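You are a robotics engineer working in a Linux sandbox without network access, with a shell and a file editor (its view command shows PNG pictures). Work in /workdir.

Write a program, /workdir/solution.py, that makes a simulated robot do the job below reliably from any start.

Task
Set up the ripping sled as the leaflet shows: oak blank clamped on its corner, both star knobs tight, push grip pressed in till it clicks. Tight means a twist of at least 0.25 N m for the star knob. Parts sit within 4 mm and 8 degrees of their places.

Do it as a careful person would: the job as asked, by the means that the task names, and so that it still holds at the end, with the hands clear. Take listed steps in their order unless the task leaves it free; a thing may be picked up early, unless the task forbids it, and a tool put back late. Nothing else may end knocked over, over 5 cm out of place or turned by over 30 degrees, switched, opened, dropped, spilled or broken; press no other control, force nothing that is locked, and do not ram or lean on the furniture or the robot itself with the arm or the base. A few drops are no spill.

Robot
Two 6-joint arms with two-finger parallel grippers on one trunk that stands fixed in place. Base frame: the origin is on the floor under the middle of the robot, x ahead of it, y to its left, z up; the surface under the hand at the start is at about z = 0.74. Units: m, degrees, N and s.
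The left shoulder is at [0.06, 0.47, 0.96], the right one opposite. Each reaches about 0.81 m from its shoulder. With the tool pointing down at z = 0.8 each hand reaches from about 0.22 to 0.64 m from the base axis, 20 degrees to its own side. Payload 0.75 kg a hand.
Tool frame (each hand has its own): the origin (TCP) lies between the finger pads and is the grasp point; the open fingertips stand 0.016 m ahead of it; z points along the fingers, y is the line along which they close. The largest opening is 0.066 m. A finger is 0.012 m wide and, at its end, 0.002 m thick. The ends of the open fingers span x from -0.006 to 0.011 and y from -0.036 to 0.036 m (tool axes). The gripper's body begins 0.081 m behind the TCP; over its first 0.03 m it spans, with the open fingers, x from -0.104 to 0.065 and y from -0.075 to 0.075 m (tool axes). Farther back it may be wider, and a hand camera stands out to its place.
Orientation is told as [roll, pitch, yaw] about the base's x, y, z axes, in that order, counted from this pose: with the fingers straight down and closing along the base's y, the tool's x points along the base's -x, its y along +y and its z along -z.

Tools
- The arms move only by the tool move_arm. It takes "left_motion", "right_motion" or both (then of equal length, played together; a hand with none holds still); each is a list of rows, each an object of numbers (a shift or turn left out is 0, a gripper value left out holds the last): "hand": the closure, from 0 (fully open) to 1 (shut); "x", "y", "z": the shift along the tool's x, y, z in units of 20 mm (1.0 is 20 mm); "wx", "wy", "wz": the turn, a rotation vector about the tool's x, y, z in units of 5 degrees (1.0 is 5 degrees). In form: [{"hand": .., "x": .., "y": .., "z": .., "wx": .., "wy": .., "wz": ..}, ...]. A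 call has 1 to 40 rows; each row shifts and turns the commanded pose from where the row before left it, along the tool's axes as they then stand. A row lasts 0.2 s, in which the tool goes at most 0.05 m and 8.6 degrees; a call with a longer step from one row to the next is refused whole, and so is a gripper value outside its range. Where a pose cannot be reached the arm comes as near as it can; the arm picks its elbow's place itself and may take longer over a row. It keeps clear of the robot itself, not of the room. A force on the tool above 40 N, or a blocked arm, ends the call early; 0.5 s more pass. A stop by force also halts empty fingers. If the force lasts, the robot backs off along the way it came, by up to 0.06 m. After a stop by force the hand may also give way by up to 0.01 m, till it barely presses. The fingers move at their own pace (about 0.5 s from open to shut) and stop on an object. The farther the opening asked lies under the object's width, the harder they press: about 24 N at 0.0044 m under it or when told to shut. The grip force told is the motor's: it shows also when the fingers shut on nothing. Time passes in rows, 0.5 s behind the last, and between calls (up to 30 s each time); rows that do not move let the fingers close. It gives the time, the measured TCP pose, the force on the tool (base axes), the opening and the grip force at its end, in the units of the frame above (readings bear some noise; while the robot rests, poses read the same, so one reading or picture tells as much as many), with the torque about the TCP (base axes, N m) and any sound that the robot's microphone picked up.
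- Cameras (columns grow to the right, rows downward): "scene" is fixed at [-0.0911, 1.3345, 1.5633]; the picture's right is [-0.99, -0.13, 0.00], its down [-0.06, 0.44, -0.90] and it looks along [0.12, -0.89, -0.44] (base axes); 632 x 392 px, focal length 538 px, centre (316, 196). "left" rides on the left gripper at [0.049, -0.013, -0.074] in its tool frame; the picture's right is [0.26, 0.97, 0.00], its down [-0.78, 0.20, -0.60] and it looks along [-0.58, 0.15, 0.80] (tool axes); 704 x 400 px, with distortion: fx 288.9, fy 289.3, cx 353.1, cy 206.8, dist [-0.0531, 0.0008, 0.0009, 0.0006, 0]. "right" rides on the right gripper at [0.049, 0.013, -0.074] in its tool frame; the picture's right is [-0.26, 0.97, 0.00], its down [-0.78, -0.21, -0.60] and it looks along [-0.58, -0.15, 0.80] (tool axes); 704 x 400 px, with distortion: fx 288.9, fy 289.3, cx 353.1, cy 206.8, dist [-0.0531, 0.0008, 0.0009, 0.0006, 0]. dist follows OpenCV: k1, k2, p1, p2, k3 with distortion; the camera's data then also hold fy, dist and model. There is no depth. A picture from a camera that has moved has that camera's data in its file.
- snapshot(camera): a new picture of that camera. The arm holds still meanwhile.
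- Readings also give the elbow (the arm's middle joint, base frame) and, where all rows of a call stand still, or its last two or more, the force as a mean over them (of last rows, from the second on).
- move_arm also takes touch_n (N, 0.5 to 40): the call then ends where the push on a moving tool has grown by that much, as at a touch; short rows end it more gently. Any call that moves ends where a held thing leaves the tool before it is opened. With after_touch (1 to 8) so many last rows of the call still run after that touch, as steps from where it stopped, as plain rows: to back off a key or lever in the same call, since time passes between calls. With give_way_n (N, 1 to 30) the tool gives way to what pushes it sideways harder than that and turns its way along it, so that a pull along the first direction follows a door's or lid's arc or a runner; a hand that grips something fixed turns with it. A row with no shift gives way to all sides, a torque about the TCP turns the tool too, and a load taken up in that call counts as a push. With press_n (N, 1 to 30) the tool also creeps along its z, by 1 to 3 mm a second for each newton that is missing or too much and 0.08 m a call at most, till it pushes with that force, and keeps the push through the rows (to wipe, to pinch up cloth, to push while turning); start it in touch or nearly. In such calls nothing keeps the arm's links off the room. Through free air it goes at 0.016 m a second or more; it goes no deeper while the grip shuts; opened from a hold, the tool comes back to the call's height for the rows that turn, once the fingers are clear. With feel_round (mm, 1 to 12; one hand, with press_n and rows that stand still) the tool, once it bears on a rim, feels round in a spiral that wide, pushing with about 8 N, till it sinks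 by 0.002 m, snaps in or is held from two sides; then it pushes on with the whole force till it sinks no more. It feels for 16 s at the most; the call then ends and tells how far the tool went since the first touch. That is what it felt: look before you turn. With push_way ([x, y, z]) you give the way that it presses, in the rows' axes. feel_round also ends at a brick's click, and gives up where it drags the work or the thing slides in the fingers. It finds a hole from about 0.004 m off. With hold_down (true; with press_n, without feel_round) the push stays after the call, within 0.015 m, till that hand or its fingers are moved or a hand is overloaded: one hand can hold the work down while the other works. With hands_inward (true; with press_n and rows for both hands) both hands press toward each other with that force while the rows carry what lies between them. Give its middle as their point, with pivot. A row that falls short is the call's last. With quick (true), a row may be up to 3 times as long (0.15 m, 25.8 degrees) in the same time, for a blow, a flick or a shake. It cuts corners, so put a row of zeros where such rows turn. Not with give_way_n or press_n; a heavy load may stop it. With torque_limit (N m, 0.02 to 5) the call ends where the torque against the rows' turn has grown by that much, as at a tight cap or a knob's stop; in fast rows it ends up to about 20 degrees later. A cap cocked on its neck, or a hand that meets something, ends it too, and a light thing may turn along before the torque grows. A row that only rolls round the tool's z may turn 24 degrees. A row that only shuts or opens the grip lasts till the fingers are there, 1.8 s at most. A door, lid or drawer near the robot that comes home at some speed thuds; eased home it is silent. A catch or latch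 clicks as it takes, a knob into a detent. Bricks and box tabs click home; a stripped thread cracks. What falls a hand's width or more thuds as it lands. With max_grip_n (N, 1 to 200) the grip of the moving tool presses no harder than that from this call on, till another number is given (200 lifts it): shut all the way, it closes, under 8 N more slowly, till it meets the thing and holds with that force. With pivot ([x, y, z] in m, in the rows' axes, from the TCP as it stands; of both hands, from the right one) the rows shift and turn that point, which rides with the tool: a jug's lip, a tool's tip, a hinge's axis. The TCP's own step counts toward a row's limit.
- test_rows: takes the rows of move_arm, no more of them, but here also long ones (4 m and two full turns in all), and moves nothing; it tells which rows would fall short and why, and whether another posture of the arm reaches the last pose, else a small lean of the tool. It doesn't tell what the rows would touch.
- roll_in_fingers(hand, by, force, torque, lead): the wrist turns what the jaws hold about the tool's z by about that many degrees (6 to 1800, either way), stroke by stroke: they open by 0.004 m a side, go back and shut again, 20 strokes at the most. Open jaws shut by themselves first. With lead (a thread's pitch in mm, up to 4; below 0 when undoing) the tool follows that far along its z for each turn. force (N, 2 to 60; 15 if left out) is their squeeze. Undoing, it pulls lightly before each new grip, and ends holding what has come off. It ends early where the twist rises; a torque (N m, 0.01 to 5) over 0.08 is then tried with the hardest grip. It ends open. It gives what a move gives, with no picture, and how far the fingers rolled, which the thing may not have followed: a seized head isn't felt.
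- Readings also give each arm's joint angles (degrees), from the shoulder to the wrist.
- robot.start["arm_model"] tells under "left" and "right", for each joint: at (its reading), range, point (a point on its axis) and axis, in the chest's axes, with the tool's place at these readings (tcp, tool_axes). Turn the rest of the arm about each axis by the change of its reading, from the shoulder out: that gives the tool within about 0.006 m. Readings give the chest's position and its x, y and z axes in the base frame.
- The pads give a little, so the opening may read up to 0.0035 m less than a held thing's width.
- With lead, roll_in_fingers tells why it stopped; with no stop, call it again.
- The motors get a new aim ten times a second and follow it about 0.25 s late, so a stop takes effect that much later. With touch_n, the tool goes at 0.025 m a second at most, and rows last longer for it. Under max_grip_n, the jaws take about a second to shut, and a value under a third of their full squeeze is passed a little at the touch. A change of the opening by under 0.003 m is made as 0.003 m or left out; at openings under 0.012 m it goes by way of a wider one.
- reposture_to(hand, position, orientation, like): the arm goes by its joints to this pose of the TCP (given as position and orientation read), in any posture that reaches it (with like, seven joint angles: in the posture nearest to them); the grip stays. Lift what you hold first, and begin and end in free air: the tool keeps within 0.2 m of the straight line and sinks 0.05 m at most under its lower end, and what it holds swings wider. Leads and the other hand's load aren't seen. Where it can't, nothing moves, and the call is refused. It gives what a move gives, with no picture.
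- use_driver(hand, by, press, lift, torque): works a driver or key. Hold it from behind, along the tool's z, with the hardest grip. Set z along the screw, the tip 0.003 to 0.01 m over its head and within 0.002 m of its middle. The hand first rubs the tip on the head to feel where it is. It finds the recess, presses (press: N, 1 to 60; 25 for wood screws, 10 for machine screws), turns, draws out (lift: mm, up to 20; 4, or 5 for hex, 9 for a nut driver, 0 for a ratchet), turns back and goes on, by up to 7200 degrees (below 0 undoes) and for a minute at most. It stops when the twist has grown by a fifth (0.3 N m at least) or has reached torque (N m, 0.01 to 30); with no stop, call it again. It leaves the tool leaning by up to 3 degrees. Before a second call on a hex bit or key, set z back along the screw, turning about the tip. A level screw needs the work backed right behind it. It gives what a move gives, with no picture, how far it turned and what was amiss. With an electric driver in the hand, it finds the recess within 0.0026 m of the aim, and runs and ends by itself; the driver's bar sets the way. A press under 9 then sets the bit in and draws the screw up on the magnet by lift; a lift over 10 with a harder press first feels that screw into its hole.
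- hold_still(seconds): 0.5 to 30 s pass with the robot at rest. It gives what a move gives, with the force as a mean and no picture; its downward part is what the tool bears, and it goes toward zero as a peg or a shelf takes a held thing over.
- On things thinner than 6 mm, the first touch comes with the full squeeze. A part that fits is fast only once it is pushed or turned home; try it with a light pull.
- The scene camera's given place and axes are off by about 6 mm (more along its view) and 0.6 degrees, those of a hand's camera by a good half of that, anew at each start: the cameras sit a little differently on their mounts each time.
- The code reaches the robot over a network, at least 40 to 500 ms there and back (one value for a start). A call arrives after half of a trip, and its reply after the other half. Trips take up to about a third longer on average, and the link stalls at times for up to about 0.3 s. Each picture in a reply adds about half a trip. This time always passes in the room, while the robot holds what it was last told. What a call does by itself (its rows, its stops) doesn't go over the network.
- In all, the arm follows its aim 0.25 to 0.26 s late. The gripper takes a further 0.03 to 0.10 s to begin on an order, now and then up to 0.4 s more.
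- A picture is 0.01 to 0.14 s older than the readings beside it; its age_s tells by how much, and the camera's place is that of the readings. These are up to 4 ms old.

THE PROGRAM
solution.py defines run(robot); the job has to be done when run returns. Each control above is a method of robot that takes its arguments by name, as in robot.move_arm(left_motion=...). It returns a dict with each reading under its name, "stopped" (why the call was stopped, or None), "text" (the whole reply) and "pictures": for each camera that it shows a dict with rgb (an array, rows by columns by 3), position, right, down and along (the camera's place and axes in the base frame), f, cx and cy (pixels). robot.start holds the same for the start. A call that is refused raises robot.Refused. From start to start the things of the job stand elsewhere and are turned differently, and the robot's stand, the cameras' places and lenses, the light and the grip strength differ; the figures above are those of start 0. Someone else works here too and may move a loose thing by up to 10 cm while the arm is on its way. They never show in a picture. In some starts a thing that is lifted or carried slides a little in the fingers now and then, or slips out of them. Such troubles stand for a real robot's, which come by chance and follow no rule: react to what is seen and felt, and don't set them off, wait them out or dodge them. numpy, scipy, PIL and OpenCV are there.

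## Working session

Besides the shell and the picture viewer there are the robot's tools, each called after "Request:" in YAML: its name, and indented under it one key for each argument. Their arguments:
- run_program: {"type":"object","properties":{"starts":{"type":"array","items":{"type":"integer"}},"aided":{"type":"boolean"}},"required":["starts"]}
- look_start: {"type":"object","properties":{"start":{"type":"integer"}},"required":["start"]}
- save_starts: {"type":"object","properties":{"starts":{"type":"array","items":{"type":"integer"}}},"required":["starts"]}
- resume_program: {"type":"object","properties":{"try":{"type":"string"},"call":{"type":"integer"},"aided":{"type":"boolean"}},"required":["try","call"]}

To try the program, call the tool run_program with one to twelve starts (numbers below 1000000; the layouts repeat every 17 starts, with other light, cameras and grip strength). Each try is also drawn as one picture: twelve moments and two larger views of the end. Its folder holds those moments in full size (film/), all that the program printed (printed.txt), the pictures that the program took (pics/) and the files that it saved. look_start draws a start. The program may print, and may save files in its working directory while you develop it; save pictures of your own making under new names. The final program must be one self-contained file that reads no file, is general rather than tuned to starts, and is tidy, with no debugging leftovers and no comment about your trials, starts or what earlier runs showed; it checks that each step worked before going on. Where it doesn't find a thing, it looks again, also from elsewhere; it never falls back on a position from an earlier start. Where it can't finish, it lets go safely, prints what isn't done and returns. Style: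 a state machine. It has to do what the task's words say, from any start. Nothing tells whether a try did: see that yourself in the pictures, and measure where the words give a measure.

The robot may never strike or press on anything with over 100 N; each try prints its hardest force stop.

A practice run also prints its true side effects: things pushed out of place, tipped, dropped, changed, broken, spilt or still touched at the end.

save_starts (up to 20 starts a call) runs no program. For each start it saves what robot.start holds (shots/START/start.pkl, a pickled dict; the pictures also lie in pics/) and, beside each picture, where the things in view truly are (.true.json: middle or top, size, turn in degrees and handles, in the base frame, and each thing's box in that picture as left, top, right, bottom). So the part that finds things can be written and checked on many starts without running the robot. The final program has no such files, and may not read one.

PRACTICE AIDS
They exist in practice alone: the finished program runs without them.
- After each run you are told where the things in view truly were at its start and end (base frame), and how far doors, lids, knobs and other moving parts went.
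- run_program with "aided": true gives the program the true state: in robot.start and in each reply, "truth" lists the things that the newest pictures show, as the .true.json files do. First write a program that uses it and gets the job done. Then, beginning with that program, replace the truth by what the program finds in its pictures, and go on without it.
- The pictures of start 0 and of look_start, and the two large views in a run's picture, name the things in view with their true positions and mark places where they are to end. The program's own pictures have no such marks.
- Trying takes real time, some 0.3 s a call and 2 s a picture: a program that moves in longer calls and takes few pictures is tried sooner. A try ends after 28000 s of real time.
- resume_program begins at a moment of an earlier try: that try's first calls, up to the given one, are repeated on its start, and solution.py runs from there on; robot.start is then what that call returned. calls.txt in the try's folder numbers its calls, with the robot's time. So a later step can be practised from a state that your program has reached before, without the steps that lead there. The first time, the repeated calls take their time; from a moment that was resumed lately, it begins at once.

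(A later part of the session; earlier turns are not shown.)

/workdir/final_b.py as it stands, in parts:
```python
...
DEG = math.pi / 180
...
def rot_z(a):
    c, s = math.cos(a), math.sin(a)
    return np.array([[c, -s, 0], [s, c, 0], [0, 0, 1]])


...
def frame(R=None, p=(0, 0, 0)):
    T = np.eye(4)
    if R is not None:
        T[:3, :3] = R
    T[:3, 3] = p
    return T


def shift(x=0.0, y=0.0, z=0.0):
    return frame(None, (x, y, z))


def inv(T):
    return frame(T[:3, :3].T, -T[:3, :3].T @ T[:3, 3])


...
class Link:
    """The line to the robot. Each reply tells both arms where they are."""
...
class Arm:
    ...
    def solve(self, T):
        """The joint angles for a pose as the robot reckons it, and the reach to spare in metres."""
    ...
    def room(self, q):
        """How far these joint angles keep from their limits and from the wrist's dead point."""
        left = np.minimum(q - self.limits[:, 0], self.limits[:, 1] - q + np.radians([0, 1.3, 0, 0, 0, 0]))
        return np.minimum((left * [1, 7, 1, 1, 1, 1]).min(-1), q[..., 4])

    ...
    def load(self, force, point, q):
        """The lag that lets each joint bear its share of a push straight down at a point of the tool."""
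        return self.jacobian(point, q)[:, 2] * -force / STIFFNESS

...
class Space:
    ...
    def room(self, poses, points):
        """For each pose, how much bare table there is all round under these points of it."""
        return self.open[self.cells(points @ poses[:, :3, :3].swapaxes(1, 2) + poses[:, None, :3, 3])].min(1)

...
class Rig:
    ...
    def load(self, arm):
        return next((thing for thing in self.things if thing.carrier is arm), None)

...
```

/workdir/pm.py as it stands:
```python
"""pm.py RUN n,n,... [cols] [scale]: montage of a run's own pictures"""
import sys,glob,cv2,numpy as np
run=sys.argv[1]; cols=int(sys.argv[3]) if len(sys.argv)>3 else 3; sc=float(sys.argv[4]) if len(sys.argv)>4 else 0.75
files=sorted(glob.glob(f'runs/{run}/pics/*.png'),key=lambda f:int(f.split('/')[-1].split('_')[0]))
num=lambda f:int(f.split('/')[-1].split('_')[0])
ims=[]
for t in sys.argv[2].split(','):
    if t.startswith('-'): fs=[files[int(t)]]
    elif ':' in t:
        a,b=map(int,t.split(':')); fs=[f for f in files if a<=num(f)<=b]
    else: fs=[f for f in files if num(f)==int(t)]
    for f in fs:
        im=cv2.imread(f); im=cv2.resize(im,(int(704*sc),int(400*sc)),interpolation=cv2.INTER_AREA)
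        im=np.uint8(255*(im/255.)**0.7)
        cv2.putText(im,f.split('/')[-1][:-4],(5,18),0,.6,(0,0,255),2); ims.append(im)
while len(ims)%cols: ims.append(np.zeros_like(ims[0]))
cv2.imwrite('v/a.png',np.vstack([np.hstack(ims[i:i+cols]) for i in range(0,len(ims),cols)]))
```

```bash
cd /workdir && sed -n 1,186p src/f_arm.py
```

```text
from e_parts import *


# ---------------------------------------------------------------- the arms

UPPER_ARM = (0.05955, 0.3)
FOREARM = 0.3
HAND = 0.2
CRANK = math.atan2(*UPPER_ARM)
DOWN = np.diag([-1.0, 1.0, -1.0])
JOINTS = [0, 1, 3, 4, 5, 6]
# How far an arm may truly be from its readings: its stand's shift and tilt, its joints' zeros, its camera's seat.
ARM_ERRORS = np.r_[mm(6, 6, 3), np.array([0.4, 0.4, 1.5, 1, 1, 4, 2, 4]) * DEG, mm(0.6, 0.6, 0.6), [0.15 * DEG] * 3]
# The joints' stiffness in N m per radian, and the lag at which each one breaks away from its friction.
STIFFNESS = np.array([67, 230, 223, 37, 63, 7.5])
FRICTION = np.array([0.25, 0.9, 0.4, 0.25, 0.2, 0.35]) * DEG
LOG = dict(calls=[], pics=[], count=0, text=[])  #dev
U6 = np.array([MM, MM, MM, DEG, DEG, DEG])  #dev
np.set_printoptions(precision=1, suppress=True, linewidth=200)  #dev
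def say(*words):  #dev
    LOG["text"].append(f"[{LOG['count']}] " + " ".join(f"{w:.2f}" if isinstance(w, float) else str(w) for w in words))  #dev
def shown(tag, *items):  #dev
    LOG["pics"][-1]["tag"] = tag; LOG["pics"][-1]["items"] += [(k.name, p) for k, p in items]  #dev
def note_call(arm, tag, options):  #dev
    LOG["calls"].append(dict(n=LOG["count"], tag=tag, side=arm.side, aim=arm.aim, q=arm.q, sag=arm.sag(arm.q), pose=arm.pose(), reply={k: v for k, v in arm.link.reply.items() if k not in ("pictures", "text", "truth")}, options=options))  #dev


class Trouble(Exception):
    """A step that didn't work out."""


def spin(axis, angles):
    """Turns about the y (1) or z (2) axis, one matrix for each angle."""
    R = np.zeros(np.shape(angles) + (3, 3))
    a, b = (2, 0) if axis == 1 else (0, 1)
    R[..., axis, axis] = 1
    R[..., a, a] = R[..., b, b] = np.cos(angles)
    R[..., b, a] = np.sin(angles)
    R[..., a, b] = -np.sin(angles)
    return R


class Link:
    """The line to the robot. Each reply tells both arms where they are."""

    def __init__(self, robot):
        self.robot, self.reply, self.clicked = robot, robot.start, False
        self.arms = [Arm(self, side) for side in ("left", "right")]

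    def call(self, name, **arguments):
        try:
            self.reply = getattr(self.robot, name)(**arguments)
        except self.robot.Refused as refusal:
            raise Trouble(f"{name} was refused: {refusal}") from refusal
        LOG["count"] += 1; LOG["clock"] = self.reply.get("clock", LOG.get("clock", 0))  #dev
        self.clicked |= any(sound in str(self.reply.get("heard")) for sound in ("snap", "click"))
        if self.reply.get("heard"): say("   HEARD", self.reply["heard"])  #dev
        for arm in self.arms:
            arm.note(self.reply)
        return self.reply


class Arm:
    """One arm: where it reads, where it was told to be, and how far its readings are from the truth."""

    def __init__(self, link, side):
        self.link, self.side, self.readings = link, side, {}
        start, model = link.reply, link.reply["arm_model"][side]
        self.sign = math.copysign(1, model["axis"][0][2])
        self.shoulder = np.array(start["chest position"]) + model["point"][1]
        self.limits = np.radians(np.array(model["range"])[JOINTS])
        self.errors = np.zeros(len(ARM_ERRORS))
        self.note(start)
        picture = start["pictures"][side]
        axes = Rotation.from_matrix(np.array([picture["right"], picture["down"], picture["along"]]).T).as_matrix()
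        self.seat = inv(self.chain(self.q)) @ frame(axes, picture["position"])
        self.aim, self.hand = self.q.copy(), 0.0

    def note(self, reply):
        self.readings.update({key.split("_", 1)[1]: value for key, value in reply.items() if key.startswith(self.side + "_")})
        turn = Rotation.from_euler("xyz", self.readings["orientation"], degrees=True).as_matrix() @ DOWN
        self.q = self.solve(frame(turn, self.readings["position"]))[0]
        self.width = float(self.readings["width"])
        if reply.get("stopped"):
            self.aim = self.q.copy()

    def chain(self, q):
        """The tool's pose at these joint angles, as the robot reckons it."""
        q = np.asarray(q)
        upper = spin(2, self.sign * q[..., 0]) @ spin(1, q[..., 1])
        fore = upper @ spin(1, q[..., 2])
        tool = fore @ spin(2, self.sign * q[..., 3]) @ spin(1, q[..., 4]) @ spin(2, self.sign * q[..., 5])
        T = np.zeros(q.shape[:-1] + (4, 4))
        T[..., :3, :3], T[..., 3, 3] = tool, 1
        T[..., :3, 3] = self.shoulder + upper @ [UPPER_ARM[0], 0, UPPER_ARM[1]] + FOREARM * fore[..., 2] + HAND * tool[..., 2]
        return T

    def solve(self, T):
        """The joint angles for a pose as the robot reckons it, and the reach to spare in metres."""
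        wrist = T[..., :3, 3] - HAND * T[..., :3, 2] - self.shoulder
        out, far, upper = np.hypot(wrist[..., 0], wrist[..., 1]), np.linalg.norm(wrist, axis=-1), math.hypot(*UPPER_ARM)
        bend = np.arccos(np.clip((far ** 2 - upper ** 2 - FOREARM ** 2) / (2 * upper * FOREARM), -1, 1))
        lift = np.arctan2(out, wrist[..., 2]) - np.arctan2(FOREARM * np.sin(bend), upper + FOREARM * np.cos(bend)) - CRANK
        swing = np.arctan2(wrist[..., 1], wrist[..., 0])
        M = np.swapaxes(spin(2, swing) @ spin(1, lift + bend + CRANK), -1, -2) @ T[..., :3, :3]
        q = [self.sign * swing, lift, bend + CRANK, self.sign * np.arctan2(M[..., 1, 2], M[..., 0, 2]),
             np.arccos(np.clip(M[..., 2, 2], -1, 1)), self.sign * np.arctan2(M[..., 2, 1], -M[..., 2, 0])]
        return np.stack(q, -1), upper + FOREARM - far

    def stand(self, errors):
        return shift(*self.shoulder) @ nudge(np.r_[errors[:5], 0]) @ shift(*-self.shoulder)

    def pose(self, q=None, errors=None):
        """The tool's true pose."""
        errors = self.errors if errors is None else errors
        return self.stand(errors) @ self.chain((self.q if q is None else q) + errors[5:11])

    def camera(self, q=None, errors=None):
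        errors = self.errors if errors is None else errors
        return self.pose(q, errors) @ self.seat @ nudge(errors[11:])

    def joints(self, T):
        """The readings at which the tool truly has this pose, and the reach to spare."""
        q, spare = self.solve(inv(self.stand(self.errors)) @ T)
        return q - self.errors[5:11], spare

    def room(self, q):
        """How far these joint angles keep from their limits and from the wrist's dead point."""
        left = np.minimum(q - self.limits[:, 0], self.limits[:, 1] - q + np.radians([0, 1.3, 0, 0, 0, 0]))
        return np.minimum((left * [1, 7, 1, 1, 1, 1]).min(-1), q[..., 4])

    def sag(self, q):
        """How far the soft joints hang beyond their aim under the arm's weight."""
        hand = math.sin(q[1] + q[2] + q[4])
        return np.array([0, 1.1 + 0.5 * hand, 0.4, 0, 0.5 * hand - 0.1, 0]) * DEG

    def sync(self):
        """Sets the commanded pose anew, so that the arm stays where it is and pushes on nothing."""
        aim = self.q - self.sag(self.q)
        T = self.chain(aim)
        angles = Rotation.from_matrix(T[:3, :3] @ DOWN).as_euler("xyz", degrees=True)
        try:
            if not self.link.call("reposture_to", hand=self.side, position=T[:3, 3].tolist(), orientation=angles.tolist(),
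                                  like=np.insert(np.degrees(aim), 2, 0).tolist())["stopped"]:
                self.aim = aim
        except Trouble:
            say("   SYNC REFUSED")  #dev
            self.play(self.route([aim], 0.01))
        note_call(self, "sync", {})  #dev

    def play(self, aims, hand=None, **options):
        """Sends one row for each set of joint angles. Only a call with options may be stopped; it tells if it was."""
        self.hand = self.hand if hand is None else float(np.clip(hand, 0, 1))
        for first in range(0, len(aims), 40):
            chunk = list(aims[first:first + 40])
            poses = self.chain(np.array([self.aim] + chunk))
            steps = [gap(a, b) / [0.02, 0.02, 0.02, 5 * DEG, 5 * DEG, 5 * DEG] for a, b in zip(poses, poses[1:])]
            rows = [dict(zip(("x", "y", "z", "wx", "wy", "wz"), step.tolist()), hand=self.hand) for step in steps]
            stopped = self.link.call("move_arm", **{self.side + "_motion": rows}, **options)["stopped"]
            if not stopped:
                self.aim = np.array(chunk[-1])
            note_call(self, __import__("sys")._getframe(1).f_code.co_name, options)  #dev
            if stopped and not options:
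                raise Trouble(stopped)
            if stopped:
                return True
            if not options and np.abs(self.slack()).max() > 7 * DEG or "leant on" in self.link.reply["text"]:
                raise Trouble(f"the {self.side} arm is kept from its way")
        return False

    def route(self, corners, pace):
        """Joint angles through the corners from the present aim, at so many metres a row at most, eased at both ends."""
        corners = np.array([self.aim] + list(corners))
        fine = np.vstack([corners[:1]] + [np.linspace(a, b, 25)[1:] for a, b in zip(corners, corners[1:])])
        poses = self.chain(fine)
        moved = np.linalg.norm(np.diff(poses[:, :3, 3], axis=0), axis=1)
        turned = np.linalg.norm(np.diff(poses[:, :3, :3], axis=0), axis=(1, 2)) / math.sqrt(2)
        turned = np.maximum(turned, 0.7 * np.abs(np.diff(fine, axis=0)).max(1))
        rows = np.r_[0, np.cumsum(np.maximum(moved / pace, turned / min(7.5 * DEG, pace / 0.08)) + 1e-9)]
        count = math.ceil(rows[-1] + 0.5) + 1
        speeds = np.minimum(np.minimum(np.arange(count) + 0.5, count - np.arange(count) - 0.5) / 1.5, 1)
        while rows[-1] > speeds.sum():
            speeds = np.insert(speeds, len(speeds) // 2, 1)
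        at = np.cumsum(speeds) / speeds.sum() * rows[-1]
        return list(np.stack([np.interp(at, rows, joint) for joint in fine.T], 1))
```

```bash
cd /workdir && sed -n 30,135p src/i_plan.py; sed -n 229,330p src/f_arm.py
```

```text
class Hold:
    """A grasp of one arm: the tool's pose in the part's frame, the part's width there, and the cost so far.

    shallow: the fingertips are set on what the part lies on before they shut.
    """

    def __init__(self, arm, kind, grasp, width, cost):
        self.arm, self.kind, self.grasp, self.width, self.cost = arm, kind, grasp, width, cost
        self.shut, self.least = grasp, width
        self.shallow = kind is WASHER and self.overhang(grasp) < -MM
        self.widest = np.abs(apply(inv(grasp), kind.cloud)[:, 1]).max() < width / 2 + 2 * MM or kind is BAR

    @staticmethod
    def overhang(grasp):
        """How much lower than the part's foot the fingertips reach."""
        return -apply(grasp, FINGER_TIP * MM)[:, 2].min()

    def way_out(self, tools):
        """The way that the open hand leaves the part: straight up where the part lets it, else along the fingers."""
        return np.where(self.widest & (np.abs(tools[..., 2:3, 1]) < 0.3), UP, -tools[..., :3, 2])


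def span(points):
    """The least opening at which the fingers keep clear of points in the tool's frame; infinite if the palm doesn't."""
    x, y, z = points.T / MM
    x0, x1, flare = (np.interp(-z, -FINGER_SECTIONS[:, 0], column) for column in FINGER_SECTIONS[:, 1:4].T)
    return 2 * MM * (np.abs(y) - flare)[(z < 16) & (x > x0) & (x < x1)].max(initial=0) if z.min() > -60 else np.inf


def edge_grasps(tilt):
    """Further grasps of a washer at one tilt: nearer to the pads' edges, and by their lower corners alone."""
    R, corner = rot_y(tilt) @ DOWN, np.clip(tilt / (30 * DEG), -0.8, 0.8) * -4.85 * MM
    origins = [(UP * MM - R @ (PAD + mm(aside, 0, short)), demerit)
               for aside, short, demerit in ((0, 1, 1.5), (0, 2, 4), (-3, 0, 2), (3, 0, 2), (-5.5, 0, 8), (5.5, 0, 8))]
    origins.append(((-R[0] @ [TIP_X + corner, 0, TIP], 0, (1.6 - (FINGER_TIP @ R[2]).min()) * MM), 4 + (tilt / (8 * DEG)) ** 2))
    return [(frame(R, origin), 24 * MM, demerit) for origin, demerit in origins]


@functools.lru_cache(None)
def grasps(kind):
    """The grasps all round each of the kind's pinches, with their widths and demerits."""
    found = [grasp for tilt in range(-60, 61, 6) for grasp in edge_grasps(tilt * DEG)] if kind is WASHER else []
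    points = kind.shape.cloud(32)
    for point, axis, width, demerit in kind.pinches:
        across = {"x": rot_z(90 * DEG), "y": np.eye(3), "z": rot_x(90 * DEG)}[axis]
        for flip, angle in itertools.product(circle(2), circle(60)):
            R = across @ rot_y(angle) @ DOWN @ rot_z(flip)
            grasp = frame(R, mm(*point) - R @ PAD)
            cloud = apply(inv(grasp), points)
            if (0 < span(cloud) <= (width + 1.6) * MM
                    and all(np.abs(kind.alike @ grasp - other).max((1, 2)).min() > 5e-4 for other, _, _ in found)):
                found.append((grasp, width * MM, demerit))
    return found


def poise(hold, table, tools):
    """How awkward the tool's tilt is at these poses; infinite where it is too flat, or meets the table or the platform."""
    tips = np.vstack(on_fingers(FINGER_TIP, hold.width + SLACK))
    ahead, high = (tools[:, k, :3] @ CORNERS.T + tools[:, k, 3:] for k in (0, 2))
    low = np.minimum((tools[:, 2, :3] @ tips.T).min(1) + tools[:, 2, 3], high.min(1) - BODY_MARGIN)
    fine = (tools[:, 2, 2] < -0.42) & (low > table + 0.8 * MM) & ((ahead > PLATFORM[0]) | (high > PLATFORM[1])).all(1)
    tilt = np.arccos(-tools[:, 2, 2].clip(-1, 1))
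    return np.where(fine, (tilt / (32 * DEG)) ** 2 + np.maximum(0.8 + tools[:, 2, :3] @ GAZE, 0), np.inf)


def strain(hold, space, tools, rise, rough=False):
    """How awkward it is to take up or set down a part with the tool at these poses; infinite where it won't do.

    The part goes straight up or down by rise. A rough reckoning doesn't heed what stands on the table.
    """
    flat = tools.reshape(-1, 4, 4)
    cost, poised = np.full(len(flat), np.inf), poise(hold, space.table, flat)
    at = np.flatnonzero(poised < np.inf)
    if not len(at):
        return cost.reshape(tools.shape[:-2])
    ways = np.repeat(flat[at][None], 3, 0)
    ways[1, :, :3, 3] += 0.035 * hold.way_out(flat[at])
    ways[2, :, 2, 3] += rise
    q, spare = hold.arm.joints(ways)
    spare, room = spare.min(0), hold.arm.room(q).min(0)
    ok = (spare > 5 * MM) & (room > 10 * DEG) & (np.ptp(q, axis=0).max(-1) < 1)
    at, ways = at[ok], ways[:, ok]
    cost[at] = poised[at] + 4 * np.maximum(1 - spare[ok] / 0.025, 0) ** 2 + 3 * np.maximum(1 - room[ok] / (28 * DEG), 0) ** 2
    if len(at) and not rough:
        steps = [ways[0] + share * (ways[k] - ways[0]) for k, share in ((0, 0), (1, 0.3), (1, 0.7), (2, 0.3), (2, 1))]
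        clear = space.gripper(np.array(steps), hold.width + SLACK).min(0)
        between = space.clear(ways[0], np.vstack(on_fingers(FINGER_SKIN[FINGER_SKIN[:, 2] < 0], max(hold.least - SLACK, 0))))
        cost[at] += np.where((clear > 0.7 * MM) & (between > 0), 5 * np.maximum(1 - clear / (7 * MM), 0) ** 2, np.inf)
    return cost.reshape(tools.shape[:-2])


def throughout(costs, count):
    """For each entry along the last axis, the worst of it and the next so many, going round."""
    return np.max([np.roll(costs, -k, -1) for k in range(count + 1)], 0)


class Plan:
    """A part, its hold, the pose at which to let go of it, the seat there if any, and the cost of the whole way."""

    def __init__(self, thing=None, hold=None, target=None, seat=None, cost=np.inf):
        self.thing, self.hold, self.target, self.seat, self.cost = thing, hold, target, seat, cost


def cheapest(plans):
    return min(plans, key=lambda plan: plan.cost, default=Plan())
    def settle(self, goal, point, across, height, tries=7, short=0.0):
        """Edges a point of the tool toward where it is at the goal, to within so much.

        With short, it stays so far above the goal, on the line along which the shoulder alone would lower it.
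        """
        down = self.jacobian(point, self.q)[1] if short else UP

        def miss(q):
            pose = self.pose(q)
            left = apply(goal, point) - apply(pose, point)
            return np.r_[left[:2] - down[:2] / down[2] * left[2], left[2] + short, rotvec(goal[:3, :3] @ pose[:3, :3].T)]

        weights = 1 / np.r_[mm(0.3, 0.3, 0.3 * height / across), np.radians([0.8, 0.8, 0.5])]
        for _ in range(tries):
            left = miss(self.q)
            if norm(left[:2]) < across and abs(left[2]) < height and norm(left[3:]) < 1.5 * DEG:
                break
            rate = np.array([left - miss(self.q + 1e-4 * joint) for joint in np.eye(6)]).T / 1e-4
            freedom = np.radians([0.25, 0.1 if abs(left[2]) < 5 * MM else 1, 0.4, 1.5, 1.5, 2])
            self.step(np.linalg.lstsq(np.vstack([rate * weights[:, None], np.diag(1 / freedom)]),
                                      np.r_[left * weights, np.zeros(6)], rcond=None)[0].clip(-2 * DEG, 2 * DEG))
        say("   settled", miss(self.q) / U6, _)  #dev

    def drop(self, metres):
        """Lowers the hand by the shoulder alone."""
        self.step(np.eye(6)[1] * metres / -self.jacobian(PAD, self.q)[1, 2])

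    def is_held(self, point):
        """Whether something keeps a point of the tool from swinging aside."""
        middle, places = self.q - self.sag(self.q), []
        for swing in np.radians([1.4, -1.4, 0]):
            self.play(self.route([middle + np.eye(6)[0] * swing], 0.008))
            places.append(apply(self.pose(), point))
        say("   tug", (places[0] - places[2]) / MM, (places[1] - places[2]) / MM)  #dev
        return norm(places[0] - places[1]) < 2.5 * MM

    def jacobian(self, point, q):
        """For each joint, how a point of the tool shifts as it moves."""
        moved = self.pose(q + 1e-5 * np.eye(7, 6)) @ np.r_[point, 1]
        return (moved[:6, :3] - moved[6, :3]) / 1e-5

    def bear(self, force, point):
        """Leans straight down with a point of the tool."""
        friction = 0.8 * FRICTION * np.tanh(self.jacobian(point, self.q)[:, 2] / -0.05)
        aim = self.q - self.sag(self.q) + self.load(force, point, self.q) + friction
        self.play(self.route([aim], 0.008) + [aim])

    def feel(self, force, radius):
        """Presses straight down and feels round for a hole, within so many millimetres."""
        self.play([self.aim] * 3, press_n=force, push_way=(-self.pose()[2, :3]).tolist(), feel_round=radius)
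        say("   felt:", str(self.link.reply["stopped"])[:110])  #dev
        self.sync()

    def grip(self, width):
        self.play([self.aim] * 3, hand=1 - width / OPEN)


class Sight:
    """A picture together with the readings at which it was taken."""

    def __init__(self, arm, picture):
        self.arm, self.q, self.width = arm, arm.q.copy(), arm.width
        self.view = View(picture)

    def mask(self):
        self.view.free, self.view.fields = free_pixels(self.view, self.arm.seat, self.width), {}
        return self

    def unmask(self):
        self.view.free, self.view.fields = np.ones_like(self.view.free), {}
        return self

    @property
    def camera(self):
        return self.arm.camera(self.q)


class Gauge:
    """A Kalman filter over both arms' errors and the sled's pose, fed with sightings of the sled."""

    SCATTER = spread(0.25, 0.25, 0.25, 0.06, 0.06, 0.06)

    def __init__(self, arms, sled):
        self.arms, self.origin = list(arms), sled
        self.first = np.diag(np.r_[ARM_ERRORS, ARM_ERRORS, mm(50, 50, 10), 0.1 * DEG, 0.1 * DEG, 15 * DEG] ** 2)
        self.cov = self.first.copy()
        self.set(np.zeros(len(self.cov)))

    def set(self, state):
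        self.state = state
        self.sled = self.origin @ nudge(state[-6:])
        for arm in self.arms:
            arm.errors = state[self.part(arm)]

    def pose(self):
        return self.sled

    def part(self, arm):
        first = self.arms.index(arm) * len(ARM_ERRORS)
        return slice(first, first + len(ARM_ERRORS))

    def predict(self, arm, q):
```

Request:
save_starts:
  starts: [190,192]

```text
shots/190: start.pkl, pics/000_scene.true.json, pics/000_right.true.json, pics/000_left.true.json
shots/192: start.pkl, pics/000_scene.true.json, pics/000_right.true.json, pics/000_left.true.json
```

```bash
cd /workdir && ls runs/048_start190/pics | grep png | sort -n | tail -32 | tr '\n' ' '; cat runs/048_start190/pics/1025_*.json; ./py pm.py 048_start190 956:1040 3 0.6; cat py
```

```text
956_right.png 968_right.png 989_right.png 1001_right.png 1023_right.png 1026_right.png 1033_right.png 1035_right.png 1037_right.png 1039_right.png 1064_left.png 1068_left.png 1080_left.png 1084_left.png 1094_left.png 1098_left.png 1112_left.png 1117_left.png 1129_left.png 1133_left.png 1143_left.png 1147_left.png 1159_left.png 1163_left.png 1177_left.png 1181_left.png 1194_left.png 1198_left.png 1212_left.png 1216_left.png 1230_left.png 1234_left.png #!/bin/bash
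PYTHONPATH=/workdir:/workdir/src:$PYTHONPATH exec python "$@"cat: 'runs/048_start190/pics/1025_*.json': No such file or directory
```

```bash
cd /workdir && ./py pm.py 048_start190 1001:1120 4 0.55; cat runs/048_start190/pics/1068_left.json; echo; cat runs/048_start190/pics/1084_left.json
```

```text
{"position": [0.5117, -0.0002, 0.9401], "right": [0.166, -0.9612, 0.2201], "down": [-0.9612, -0.2077, -0.1818], "along": [0.2205, -0.1813, -0.9584], "f": 288.9, "cx": 353.1, "cy": 206.8, "fy": 289.3, "dist": [-0.0531, 0.0008, 0.0009, 0.0006, 0], "model": "radial", "age_s": 0.036}
{"position": [0.5131, -0.0002, 0.9449], "right": [0.1668, -0.9602, 0.2241], "down": [-0.9597, -0.2102, -0.1864], "along": [0.2262, -0.184, -0.9566], "f": 288.9, "cx": 353.1, "cy": 206.8, "fy": 289.3, "dist": [-0.0531, 0.0008, 0.0009, 0.0006, 0], "model": "radial", "age_s": 0.022}
```

View /workdir/v/a.png

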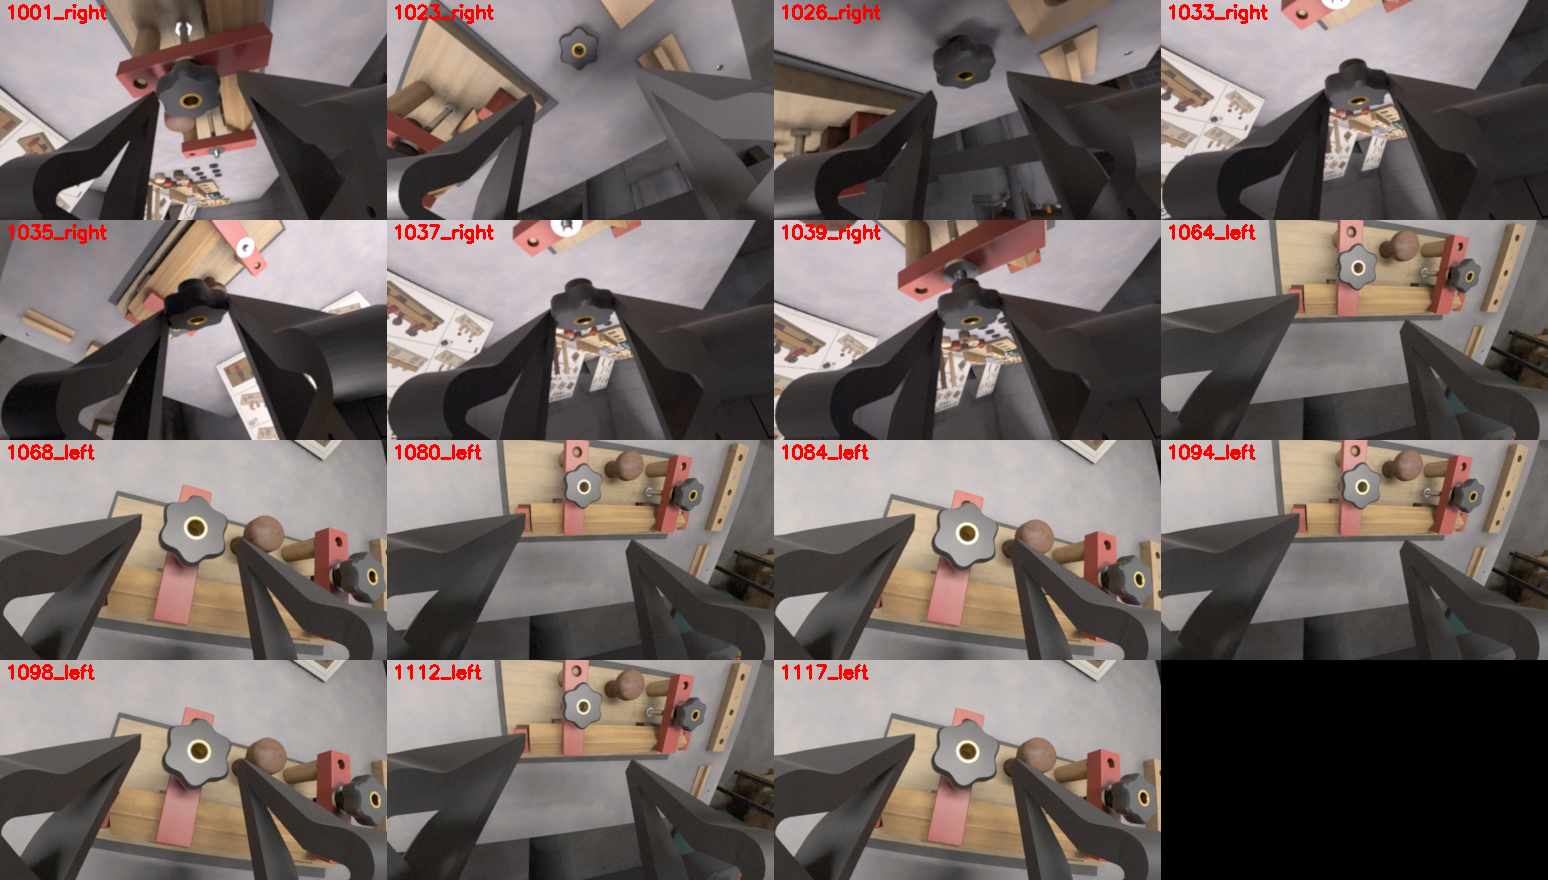

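```bash
cd /workdir && cat > t90.py <<'EOF'
import pickle, json, numpy as np, types
from final_b import *
np.set_printoptions(precision=1, suppress=True, linewidth=200)
start=pickle.load(open('shots/190/start.pkl','rb'))
link=Link(types.SimpleNamespace(start=start))
arm=link.arms[0]
print(np.degrees(arm.limits).T)
c=json.load(open('runs/048_start190/pics/1068_left.json'))
cam=frame(Rotation.from_matrix(np.array([c['right'],c['down'],c['along']]).T).as_matrix(),c['position'])
tool=cam@inv(arm.seat); print(tool.round(3).tolist())
axis=shift(0.552,-0.006,0.85)
for a in range(0,250,10):
    T=axis@frame(rot_z(-a*DEG))@inv(axis)@tool
    q,sp=arm.solve(T); print(a,np.degrees(q),round(sp*1000),round(arm.room(q)/DEG))
EOF
./py t90.py
```

```text
[[-175. -104.    2. -175. -105. -175.]
 [ 175.   70.  178.  175.  126.  175.]]
[[0.663, -0.002, 0.748, 0.535], [0.02, -1.0, -0.021, -0.015], [0.748, 0.029, -0.663, 0.855], [0.0, 0.0, 0.0, 1.0]]
0 [  55.9   59.9   43.8  -48.4   54.4 -101.9] 24 42
10 [  54.1   53.4   56.7  -49.5   41.7 -105.4] 47 42
20 [  51.8   49.2   65.   -48.    30.4 -112.9] 66 30
30 [  49.    46.6   70.3  -39.8   20.5 -128.1] 79 20
40 [  45.9   45.2   73.   -13.6   13.8 -161.7] 86 13
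50 [ 42.7  45.1  73.2  26.4  15.1 150.7] 86 15
60 [ 39.6  46.3  70.9  45.8  23.1 123.8] 80 23
70 [ 36.7  48.7  66.   51.1  33.3 111.4] 68 33
80 [ 34.3  52.7  58.2  51.5  44.7 104.8] 50 45
90 [ 32.5  58.7  46.2  49.9  57.2 101.5] 28 44
100 [ 31.1  71.   21.6  47.3  73.7 103.4] 2 2
110 [30.3 76.3 11.2 48.  85.2 99.9] -25 -35
120 [30.  76.4 11.2 48.5 92.8 92.9] -54 -36
130 [ 30.1  76.5  11.2  48.2 100.1  86.3] -83 -36
140 [ 30.7  76.6  11.2  47.  107.   79.6] -111 -37
150 [ 31.5  76.7  11.2  45.  113.5  72.8] -138 -37
160 [ 32.7  76.7  11.2  42.1 119.6  65.6] -163 -38
170 [ 34.   76.8  11.2  38.1 125.1  57.7] -185 -38
180 [ 35.6  76.8  11.2  33.1 130.   49.1] -204 -39
190 [ 37.3  76.9  11.2  26.9 134.1  39.4] -220 -39
200 [ 39.1  76.9  11.2  19.4 137.3  28.5] -232 -39
210 [ 41.   76.9  11.2  10.8 139.5  16.7] -241 -39
220 [ 42.9  76.9  11.2   1.6 140.3   4.3] -245 -39
230 [ 44.9  76.9  11.2  -7.8 139.9  -8.2] -245 -39
240 [ 46.8  76.9  11.2 -16.6 138.2 -20.3] -242 -39
```

```bash
cd /workdir && grep -n "throughout\|sweep" src/*.py | cut -c1-190; sed -n 136,290p src/i_plan.py
```

```text
src/i_plan.py:15:    depth: how far down the part goes into it; ease: the height at which the hand lets go; sweep: through how many
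src/i_plan.py:19:    def __init__(self, kind, x, y, z, depth, ease=2, sweep=0, roll=0):
src/i_plan.py:20:        self.kind, self.depth, self.ease, self.sweep = kind, depth * MM, ease * MM, sweep
src/i_plan.py:122:def throughout(costs, count):
src/i_plan.py:155:        costs = throughout(costs, seat.sweep if seat else 0)
src/i_plan.py:297:                    worst = throughout(costs, count) + 40 / count
src/l_job.py:14:            pair(WASHER, 10, 70, 66, 10, ease=5.5), pair(KNOB, 10, 70, 67.5, 8.5, ease=7.3, sweep=4)]


class Planner:
    """Plans a part's way to a seat: at once if one hand can do it, else by a stop on the way."""

    LIFT = 0.045

    def __init__(self, arms, space, sled, thing, toll=0):
        self.arms, self.space, self.sled, self.thing, self.kind, self.toll = arms, space, sled, thing, thing.kind, toll

    def reach(self, hold, poses, seat=None, rough=False):
        """For each pose of the part: the hold's cost with the strain there, and the best of the equal turns."""
        turns = self.kind.as_good[::-1]
        tools = poses[:, None] @ turns @ hold.shut
        costs = strain(hold, self.space, tools, seat.depth - seat.ease + 0.02 if seat else self.LIFT, rough)
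        if self.kind is WASHER and not seat and self.thing.carrier not in self.arms:
            costs[~self.frees(hold, tools, poses[:, None, 2, 3])] = np.inf
        if self.kind is WASHER and seat:
            costs += max(hold.overhang(hold.shut) / MM - 5, 0) ** 2
        costs = throughout(costs, seat.sweep if seat else 0)
        return hold.cost + costs.min(1), turns[costs.argmin(1)]

    def frees(self, hold, tools, levels):
        """Whether the fingers get a washer at these levels off what it lies on: set on that, or else without catching it."""
        if hold.shallow:
            tips = on_fingers(FINGER_TIP, hold.width + 1.5 * SLACK)
            return self.space.bears(tools, tips[0], levels - 3 * MM) | self.space.bears(tools, tips[1], levels - 3 * MM)
        return self.space.clear(tools, np.vstack(on_fingers(FINGER_TIP, hold.width - SLACK / 2))) > 0

    def over(self, seat):
        return shift(z=seat.ease) @ self.sled @ seat.pose

    def holds(self, seat=None, shunned=()):
        """All ways to take the part where it is, or to hold it in a seat; those like one that failed cost more."""
        pose, found = self.over(seat) if seat else self.thing.pose, []
        for arm in self.arms:
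            for grasp, width, demerit in grasps(self.kind):
                (cost,), (turn,) = self.reach(Hold(arm, self.kind, grasp, width, demerit), pose[None], seat)
                if cost < np.inf:
                    found.append(Hold(arm, self.kind, turn @ grasp, width, cost))
        if not found and not seat:
            found = self.skewed()
        for hold, failed in itertools.product(found, shunned):
            hold.cost += 2.0 * (norm(gap(pose @ hold.grasp, failed) / [1, 1, 1, 30, 30, 30]) < 0.012)
        return sorted(found, key=lambda hold: hold.cost)

    def skewed(self):
        """Ways to take a part that is hard to reach: short of its middle, or askew so that the fingers turn it as they shut."""
        pose, options = self.thing.pose, []
        swept = np.vstack([apply(shift(z=-z) @ pose, self.kind.cloud[::2]) for z in mm(0, 6, 12, 24)])
        yaws, leans, backs, rises = np.array(list(itertools.product(
            np.radians(range(-48, 49, 8)), np.radians([-9, 0, 9]), mm(0, 5, 10, 14), mm(0, 3.5)))).T
        turns = np.array([frame(rot_z(yaw) @ rot_x(lean)) for yaw, lean in zip(yaws, leans)])
        for grasp, width, demerit in grasps(self.kind):
            tools, costs = pose @ self.kind.alike @ grasp, demerit + 6 * abs(yaws) + 12 * abs(leans) + 400 * (backs + rises)
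            for tool in tools[(tools[:, 2, 2] < -0.5) & (np.abs(tools[:, 2, 1]) < 0.13)]:
                pad = frame(rot_z(heading(tool[:3, 1]) - 90 * DEG), apply(tool, PAD))
                shut = np.repeat(tool[None], len(backs), 0)
                shut[:, :3, 3] -= backs[:, None] * tool[:3, 2] * [1, 1, 0] - rises[:, None] * UP
                askew = pad @ turns @ inv(pad) @ shut
                for arm in self.arms:
                    rough = costs + strain(Hold(arm, self.kind, grasp, width, 0), self.space, askew, self.LIFT, True)
                    options += [(rough[k], costs[k], arm, askew[k], shut[k], width) for k in np.flatnonzero(rough < np.inf)]
        found = []
        for _, cost, arm, askew, shut, width in sorted(options, key=lambda option: option[0])[:3000]:
            wide = max(span(apply(inv(askew), swept)), width) if len(found) < 24 else np.inf
            if wide < OPEN - SLACK and span(apply(shift(z=2 * MM) @ inv(shut) @ pose, self.kind.cloud)) > 0.8 * width:
                hold = Hold(arm, self.kind, inv(pose) @ askew, wide, cost)
                hold.widest, hold.shut, hold.least = True, inv(pose) @ shut, width
                hold.cost += strain(hold, self.space, askew, self.LIFT)
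                found += [hold] if hold.cost < np.inf else []
        return found

    def direct(self, holds, seat):
        best = Plan()
        for hold in holds:
            if hold.cost < best.cost:
                (cost,), (turn,) = self.reach(hold, self.over(seat)[None], seat)
                if cost < best.cost:
                    best = Plan(self.thing, hold, self.sled @ seat.pose @ turn, seat, cost)
        return best

    def stops(self, way):
        """The poses in which the part could be set down this way on free spots of the table, and their demerits."""
        cells = tuple(np.argwhere(self.space.open[::10, ::10] > 0.016).T * 10)
        spots = np.array([shift(x, y, self.space.table) for x, y in zip(Space.X[cells], Space.Y[cells])]).reshape(-1, 1, 4, 4)
        upright = abs(way[2, 2]) > 0.99
        yaws = [0] if upright and len(self.kind.as_good) >= 24 else circle(24)[:24 // (self.kind.turns if upright else 1)]
        turned = np.array([frame(rot_z(yaw)) @ shift(*-apply(way, self.kind.middle)[:2]) @ way for yaw in yaws])
        poses = (spots @ turned).reshape(-1, 4, 4)
        room = self.space.room(poses, self.kind.cloud[::9])
        return poses[room > 10 * MM], 3 * np.maximum(1 - room[room > 10 * MM] / 0.035, 0)

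    def fitness(self, hold, way):
        """A hold's cost together with its least awkwardness when the part lies this way."""
        poses = shift(x=0.5, z=self.space.table) @ way @ self.kind.as_good
        return hold.cost + poise(hold, self.space.table, poses @ hold.shut).min()

    def fittest(self, holds, way):
        """The holds that best suit the part when it lies this way."""
        costs = np.array([self.fitness(hold, way) for hold in holds])
        return [holds[k] for k in np.argsort(costs)[:24] if costs[k] < np.inf]

    def righting(self):
        """The holds with which the part could go on to a further stop, in its usual rest."""
        holds = [Hold(arm, self.kind, *grasp) for arm in self.arms for grasp in grasps(self.kind)]
        for hold in holds:
            hold.cost = 14 + self.fitness(hold, self.kind.rests[0])
        return holds

    def detour(self, poses, number):
        """A guess at what is left to do from poses of this rest that no hand can take the part to its seat from."""
        return 25 + 20 * number + 40 * np.max([np.linalg.norm(poses[..., :3, 3] - arm.shoulder, axis=-1) for arm in self.arms], 0)

    def by_stop(self, holds, ends, number):
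        """The best way by a stop in one of the part's rests; failing that, a stop that eases the way."""
        way, pose = self.kind.rests[number], self.thing.pose
        holds, ends, (poses, demerits) = self.fittest(holds, way), self.fittest(ends, way), self.stops(way)
        if not holds or not len(poses):
            return Plan()
        ends += self.fittest(self.righting(), way) if number else []
        demerits += 2 + 2 * number + (4 if self.kind in (POST, WASHER) else 0)
        detour = self.detour(poses, number)
        if self.thing.carrier not in self.arms:
            detour[detour > self.detour(pose, self.kind.lying(pose)) - 2] = np.inf

        def costs(chosen, rough):
            down = [self.reach(hold, poses[chosen], rough=rough) for hold in holds]
            onward = [self.reach(hold, poses[chosen], rough=rough)[0] for hold in ends]
            return np.array([cost for cost, _ in down]) + np.min(onward + [detour[chosen]], 0) + demerits[chosen], down

        order, best = np.argsort(costs(np.arange(len(poses)), True)[0].min(0)), Plan()
        for chosen in (order[:30], order[30:200:5], order[200:2000:50]):
            if len(chosen) and best.cost > 15:
                total, down = costs(chosen, False)
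                h, k = np.unravel_index(total.argmin(), total.shape)
                best = cheapest([best, Plan(self.thing, holds[h], poses[chosen[k]] @ down[h][1][k], None, total[h, k])])
        return best

    def indirect(self, holds, seat):
        """The best way by a stop on the table."""
        ends, best = self.holds(seat), Plan()
        for number in range(1 if self.kind is WASHER else len(self.kind.rests)):
            if best.cost > 4 + 2 * number:
                best = cheapest([best, self.by_stop(holds, ends, number)])
        return best

    def way(self, holds, seat):
        """The best way; one by a stop has to be better by the toll."""
        plan = self.direct(holds, seat)
        other = Plan() if plan.cost < 7 + self.toll else self.indirect(holds, seat)
        return other if other.cost + self.toll < plan.cost else plan

    def stroke(self, seat):
        """The hold with which to start the best clockwise stroke round a knob in its seat, and the stroke's angle."""
```

```bash
cd /workdir && ls runs/048_start192/pics | grep png | wc -l; ls runs/048_start192/pics | grep png | sort -n | tr '\n' ' ' | sed 's/.png//g; s/_right/r/g; s/_left/l/g'; echo; awk 'NR%100==0' runs/048_start192/calls.txt | tr '\n' ';'; grep -v "move_arm$\|snapshot$\|reposture_to$" runs/048_start192/calls.txt | head -30
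```

```text
521
000l 000r 000_scene 005l 007l 010l 013l 015l 018l 021l 023l 026l 028l 031l 033l 036l 038l 044r 046r 049r 052r 054r 057r 060r 062r 064r 067r 070r 072r 075r 077r 082l 086l 093l 095l 108l 115l 119l 122l 129l 143r 146r 161r 163r 177r 183r 188l 191l 197l 199l 235l 243l 245l 247l 250l 254l 262l 275r 279r 292r 294r 311r 318r 320r 322r 326r 329r 336r 338r 353r 359r 362r 379r 382r 391r 393r 406r 414r 417r 420r 432r 434r 443r 450r 453r 456r 459r 467r 469r 472l 474r 477l 479r 482l 499r 502l 511r 514r 518l 521l 526l 528l 545l 551l 554l 557l 562l 574r 577r 586r 588r 601r 607r 610r 613r 619r 621r 629r 635r 637r 639r 641r 673r 678r 680r 682r 684r 686r 692r 694r 696r 703r 706r 708r 714r 720r 726r 732r 735r 737r 744r 746r 748r 750r 752r 754r 769r 775r 777r 779r 782r 784r 786r 822r 827r 830r 832r 834r 846r 852r 854r 856r 861r 863r 865r 868r 871r 873r 876r 878r 880r 883r 885r 887r 890r 894r 900r 902r 913r 919r 925r 927r 929r 932r 934r 937r 941l 943l 945l 949r 951r 953r 957l 959l 961l 966r 968r 970r 972r 974r 976r 978r 980r 984l 986l 988l 990l 992l 994l 996l 998l 1001l 1003l 1005l 1008l 1011l 1013l 1016l 1018l 1020l 1023l 1025l 1027l 1033r 1035r 1037r 1040r 1042r 1044r 1048r 1050r 1052r 1055r 1057r 1059r 1062r 1065r 1068r 1076r 1087r 1090r 1102r 1114l 1116l 1119l 1125l 1137l 1139l 1142l 1149l 1151l 1154r 1156l 1159r 1161l 1164r 1180l 1183r 1190l 1192l 1196r 1199r 1207r 1209r 1223r 1229r 1232r 1235r 1245r 1247r 1259r 1265r 1268r 1271r 1276r 1287r 1290r 1295r 1297r 1313r 1319r 1322r 1325r 1333r 1345r 1348r 1354r 1356r 1368r 1374r 1378r 1381r 1388r 1399r 1402r 1408r 1410r 1426r 1432r 1435r 1438r 1445r 1457r 1460r 1465r 1467r 1482r 1488r 1491r 1494r 1501r 1512r 1515r 1523r 1525r 1543r 1549r 1552r 1555r 1567r 1578r 1581r 1592r 1594r 1608r 1614r 1618r 1621r 1628r 1640r 1643r 1649r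 1651r 1666r 1672r 1675r 1678r 1681r 1694r 1705r 1708r 1715r 1717r 1732r 1738r 1741r 1744r 1750r 1752r 1754r 1756r 1770r 1776r 1779r 1781r 1786r 1789r 1797r 1799r 1814r 1820r 1822r 1824r 1829r 1832r 1840r 1842r 1857r 1862r 1864r 1873r 1879r 1884r 1887r 1896r 1898r 1914r 1920r 1922r 1924r 1929r 1932r 1942r 1944r 1957r 1962r 1964r 1978r 1983r 1985r 1995r 2000r 2002r 2014r 2019r 2021r 2044r 2049r 2051r 2059r 2063r 2065r 2080r 2085r 2087r 2096r 2102r 2104r 2106r 2111r 2116r 2118r 2120r 2123r 2125r 2127r 2131l 2133l 2135l 2139r 2141r 2143r 2145r 2147r 2149r 2151r 2154r 2158l 2160l 2162l 2164l 2166l 2168l 2170l 2172l 2178r 2180r 2182r 2185r 2187r 2189r 2192r 2194r 2196r 2199r 2201r 2203r 2206r 2208r 2210r 2213r 2216r 2226r 2228r 2270r 2275r 2277r 2294r 2299r 2301r 2315r 2320r 2322r 2339r 2344r 2346r 2385r 2390r 2392r 2419r 2424r 2426r 2448r 2453r 2465r 2468r 2473r 2475r 2511r 2516r 2518r 2532r 2537r 2539r 2556r 2561r 2563r 2587r 2592r 2594r 2612r 2617r 2619r 2648r 2653r 2655r 2683r 2688r 2699r 2702r 2708r 2710r 2731r 2736r 2738r 2756r 2761r 2763r 2786r 2791r 2793r 2830r 2835r 2837r 2871r 2876r 2878r 2913r 2918r 2920r 2951r 
100 227.2 s move_arm;200 402.9 s move_arm;300 592.5 s move_arm;400 761.7 s move_arm;500 929.5 s reposture_to;600 1106.6 s move_arm;700 1279.0 s move_arm;800 1439.3 s reposture_to;900 1707.6 s move_arm;1000 1998.0 s reposture_to;1100 2227.5 s move_arm;1200 2422.2 s move_arm;1300 2601.6 s snapshot;1400 2800.7 s move_arm;1500 2988.6 s move_arm;1600 3161.0 s snapshot;1700 3398.8 s move_arm;1800 3615.9 s move_arm;1900 3829.5 s move_arm;2000 3971.9 s move_arm;2100 4254.7 s snapshot;2200 4486.1 s move_arm;2300 4679.1 s move_arm;2400 4883.5 s move_arm;2500 5077.9 s move_arm;2600 5286.8 s move_arm;2700 5495.9 s reposture_to;2800 5670.6 s move_arm;
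```

```bash
cd /workdir && ./py pm.py 048_start192 574:706 5 0.45
```

```text
(no output)
```

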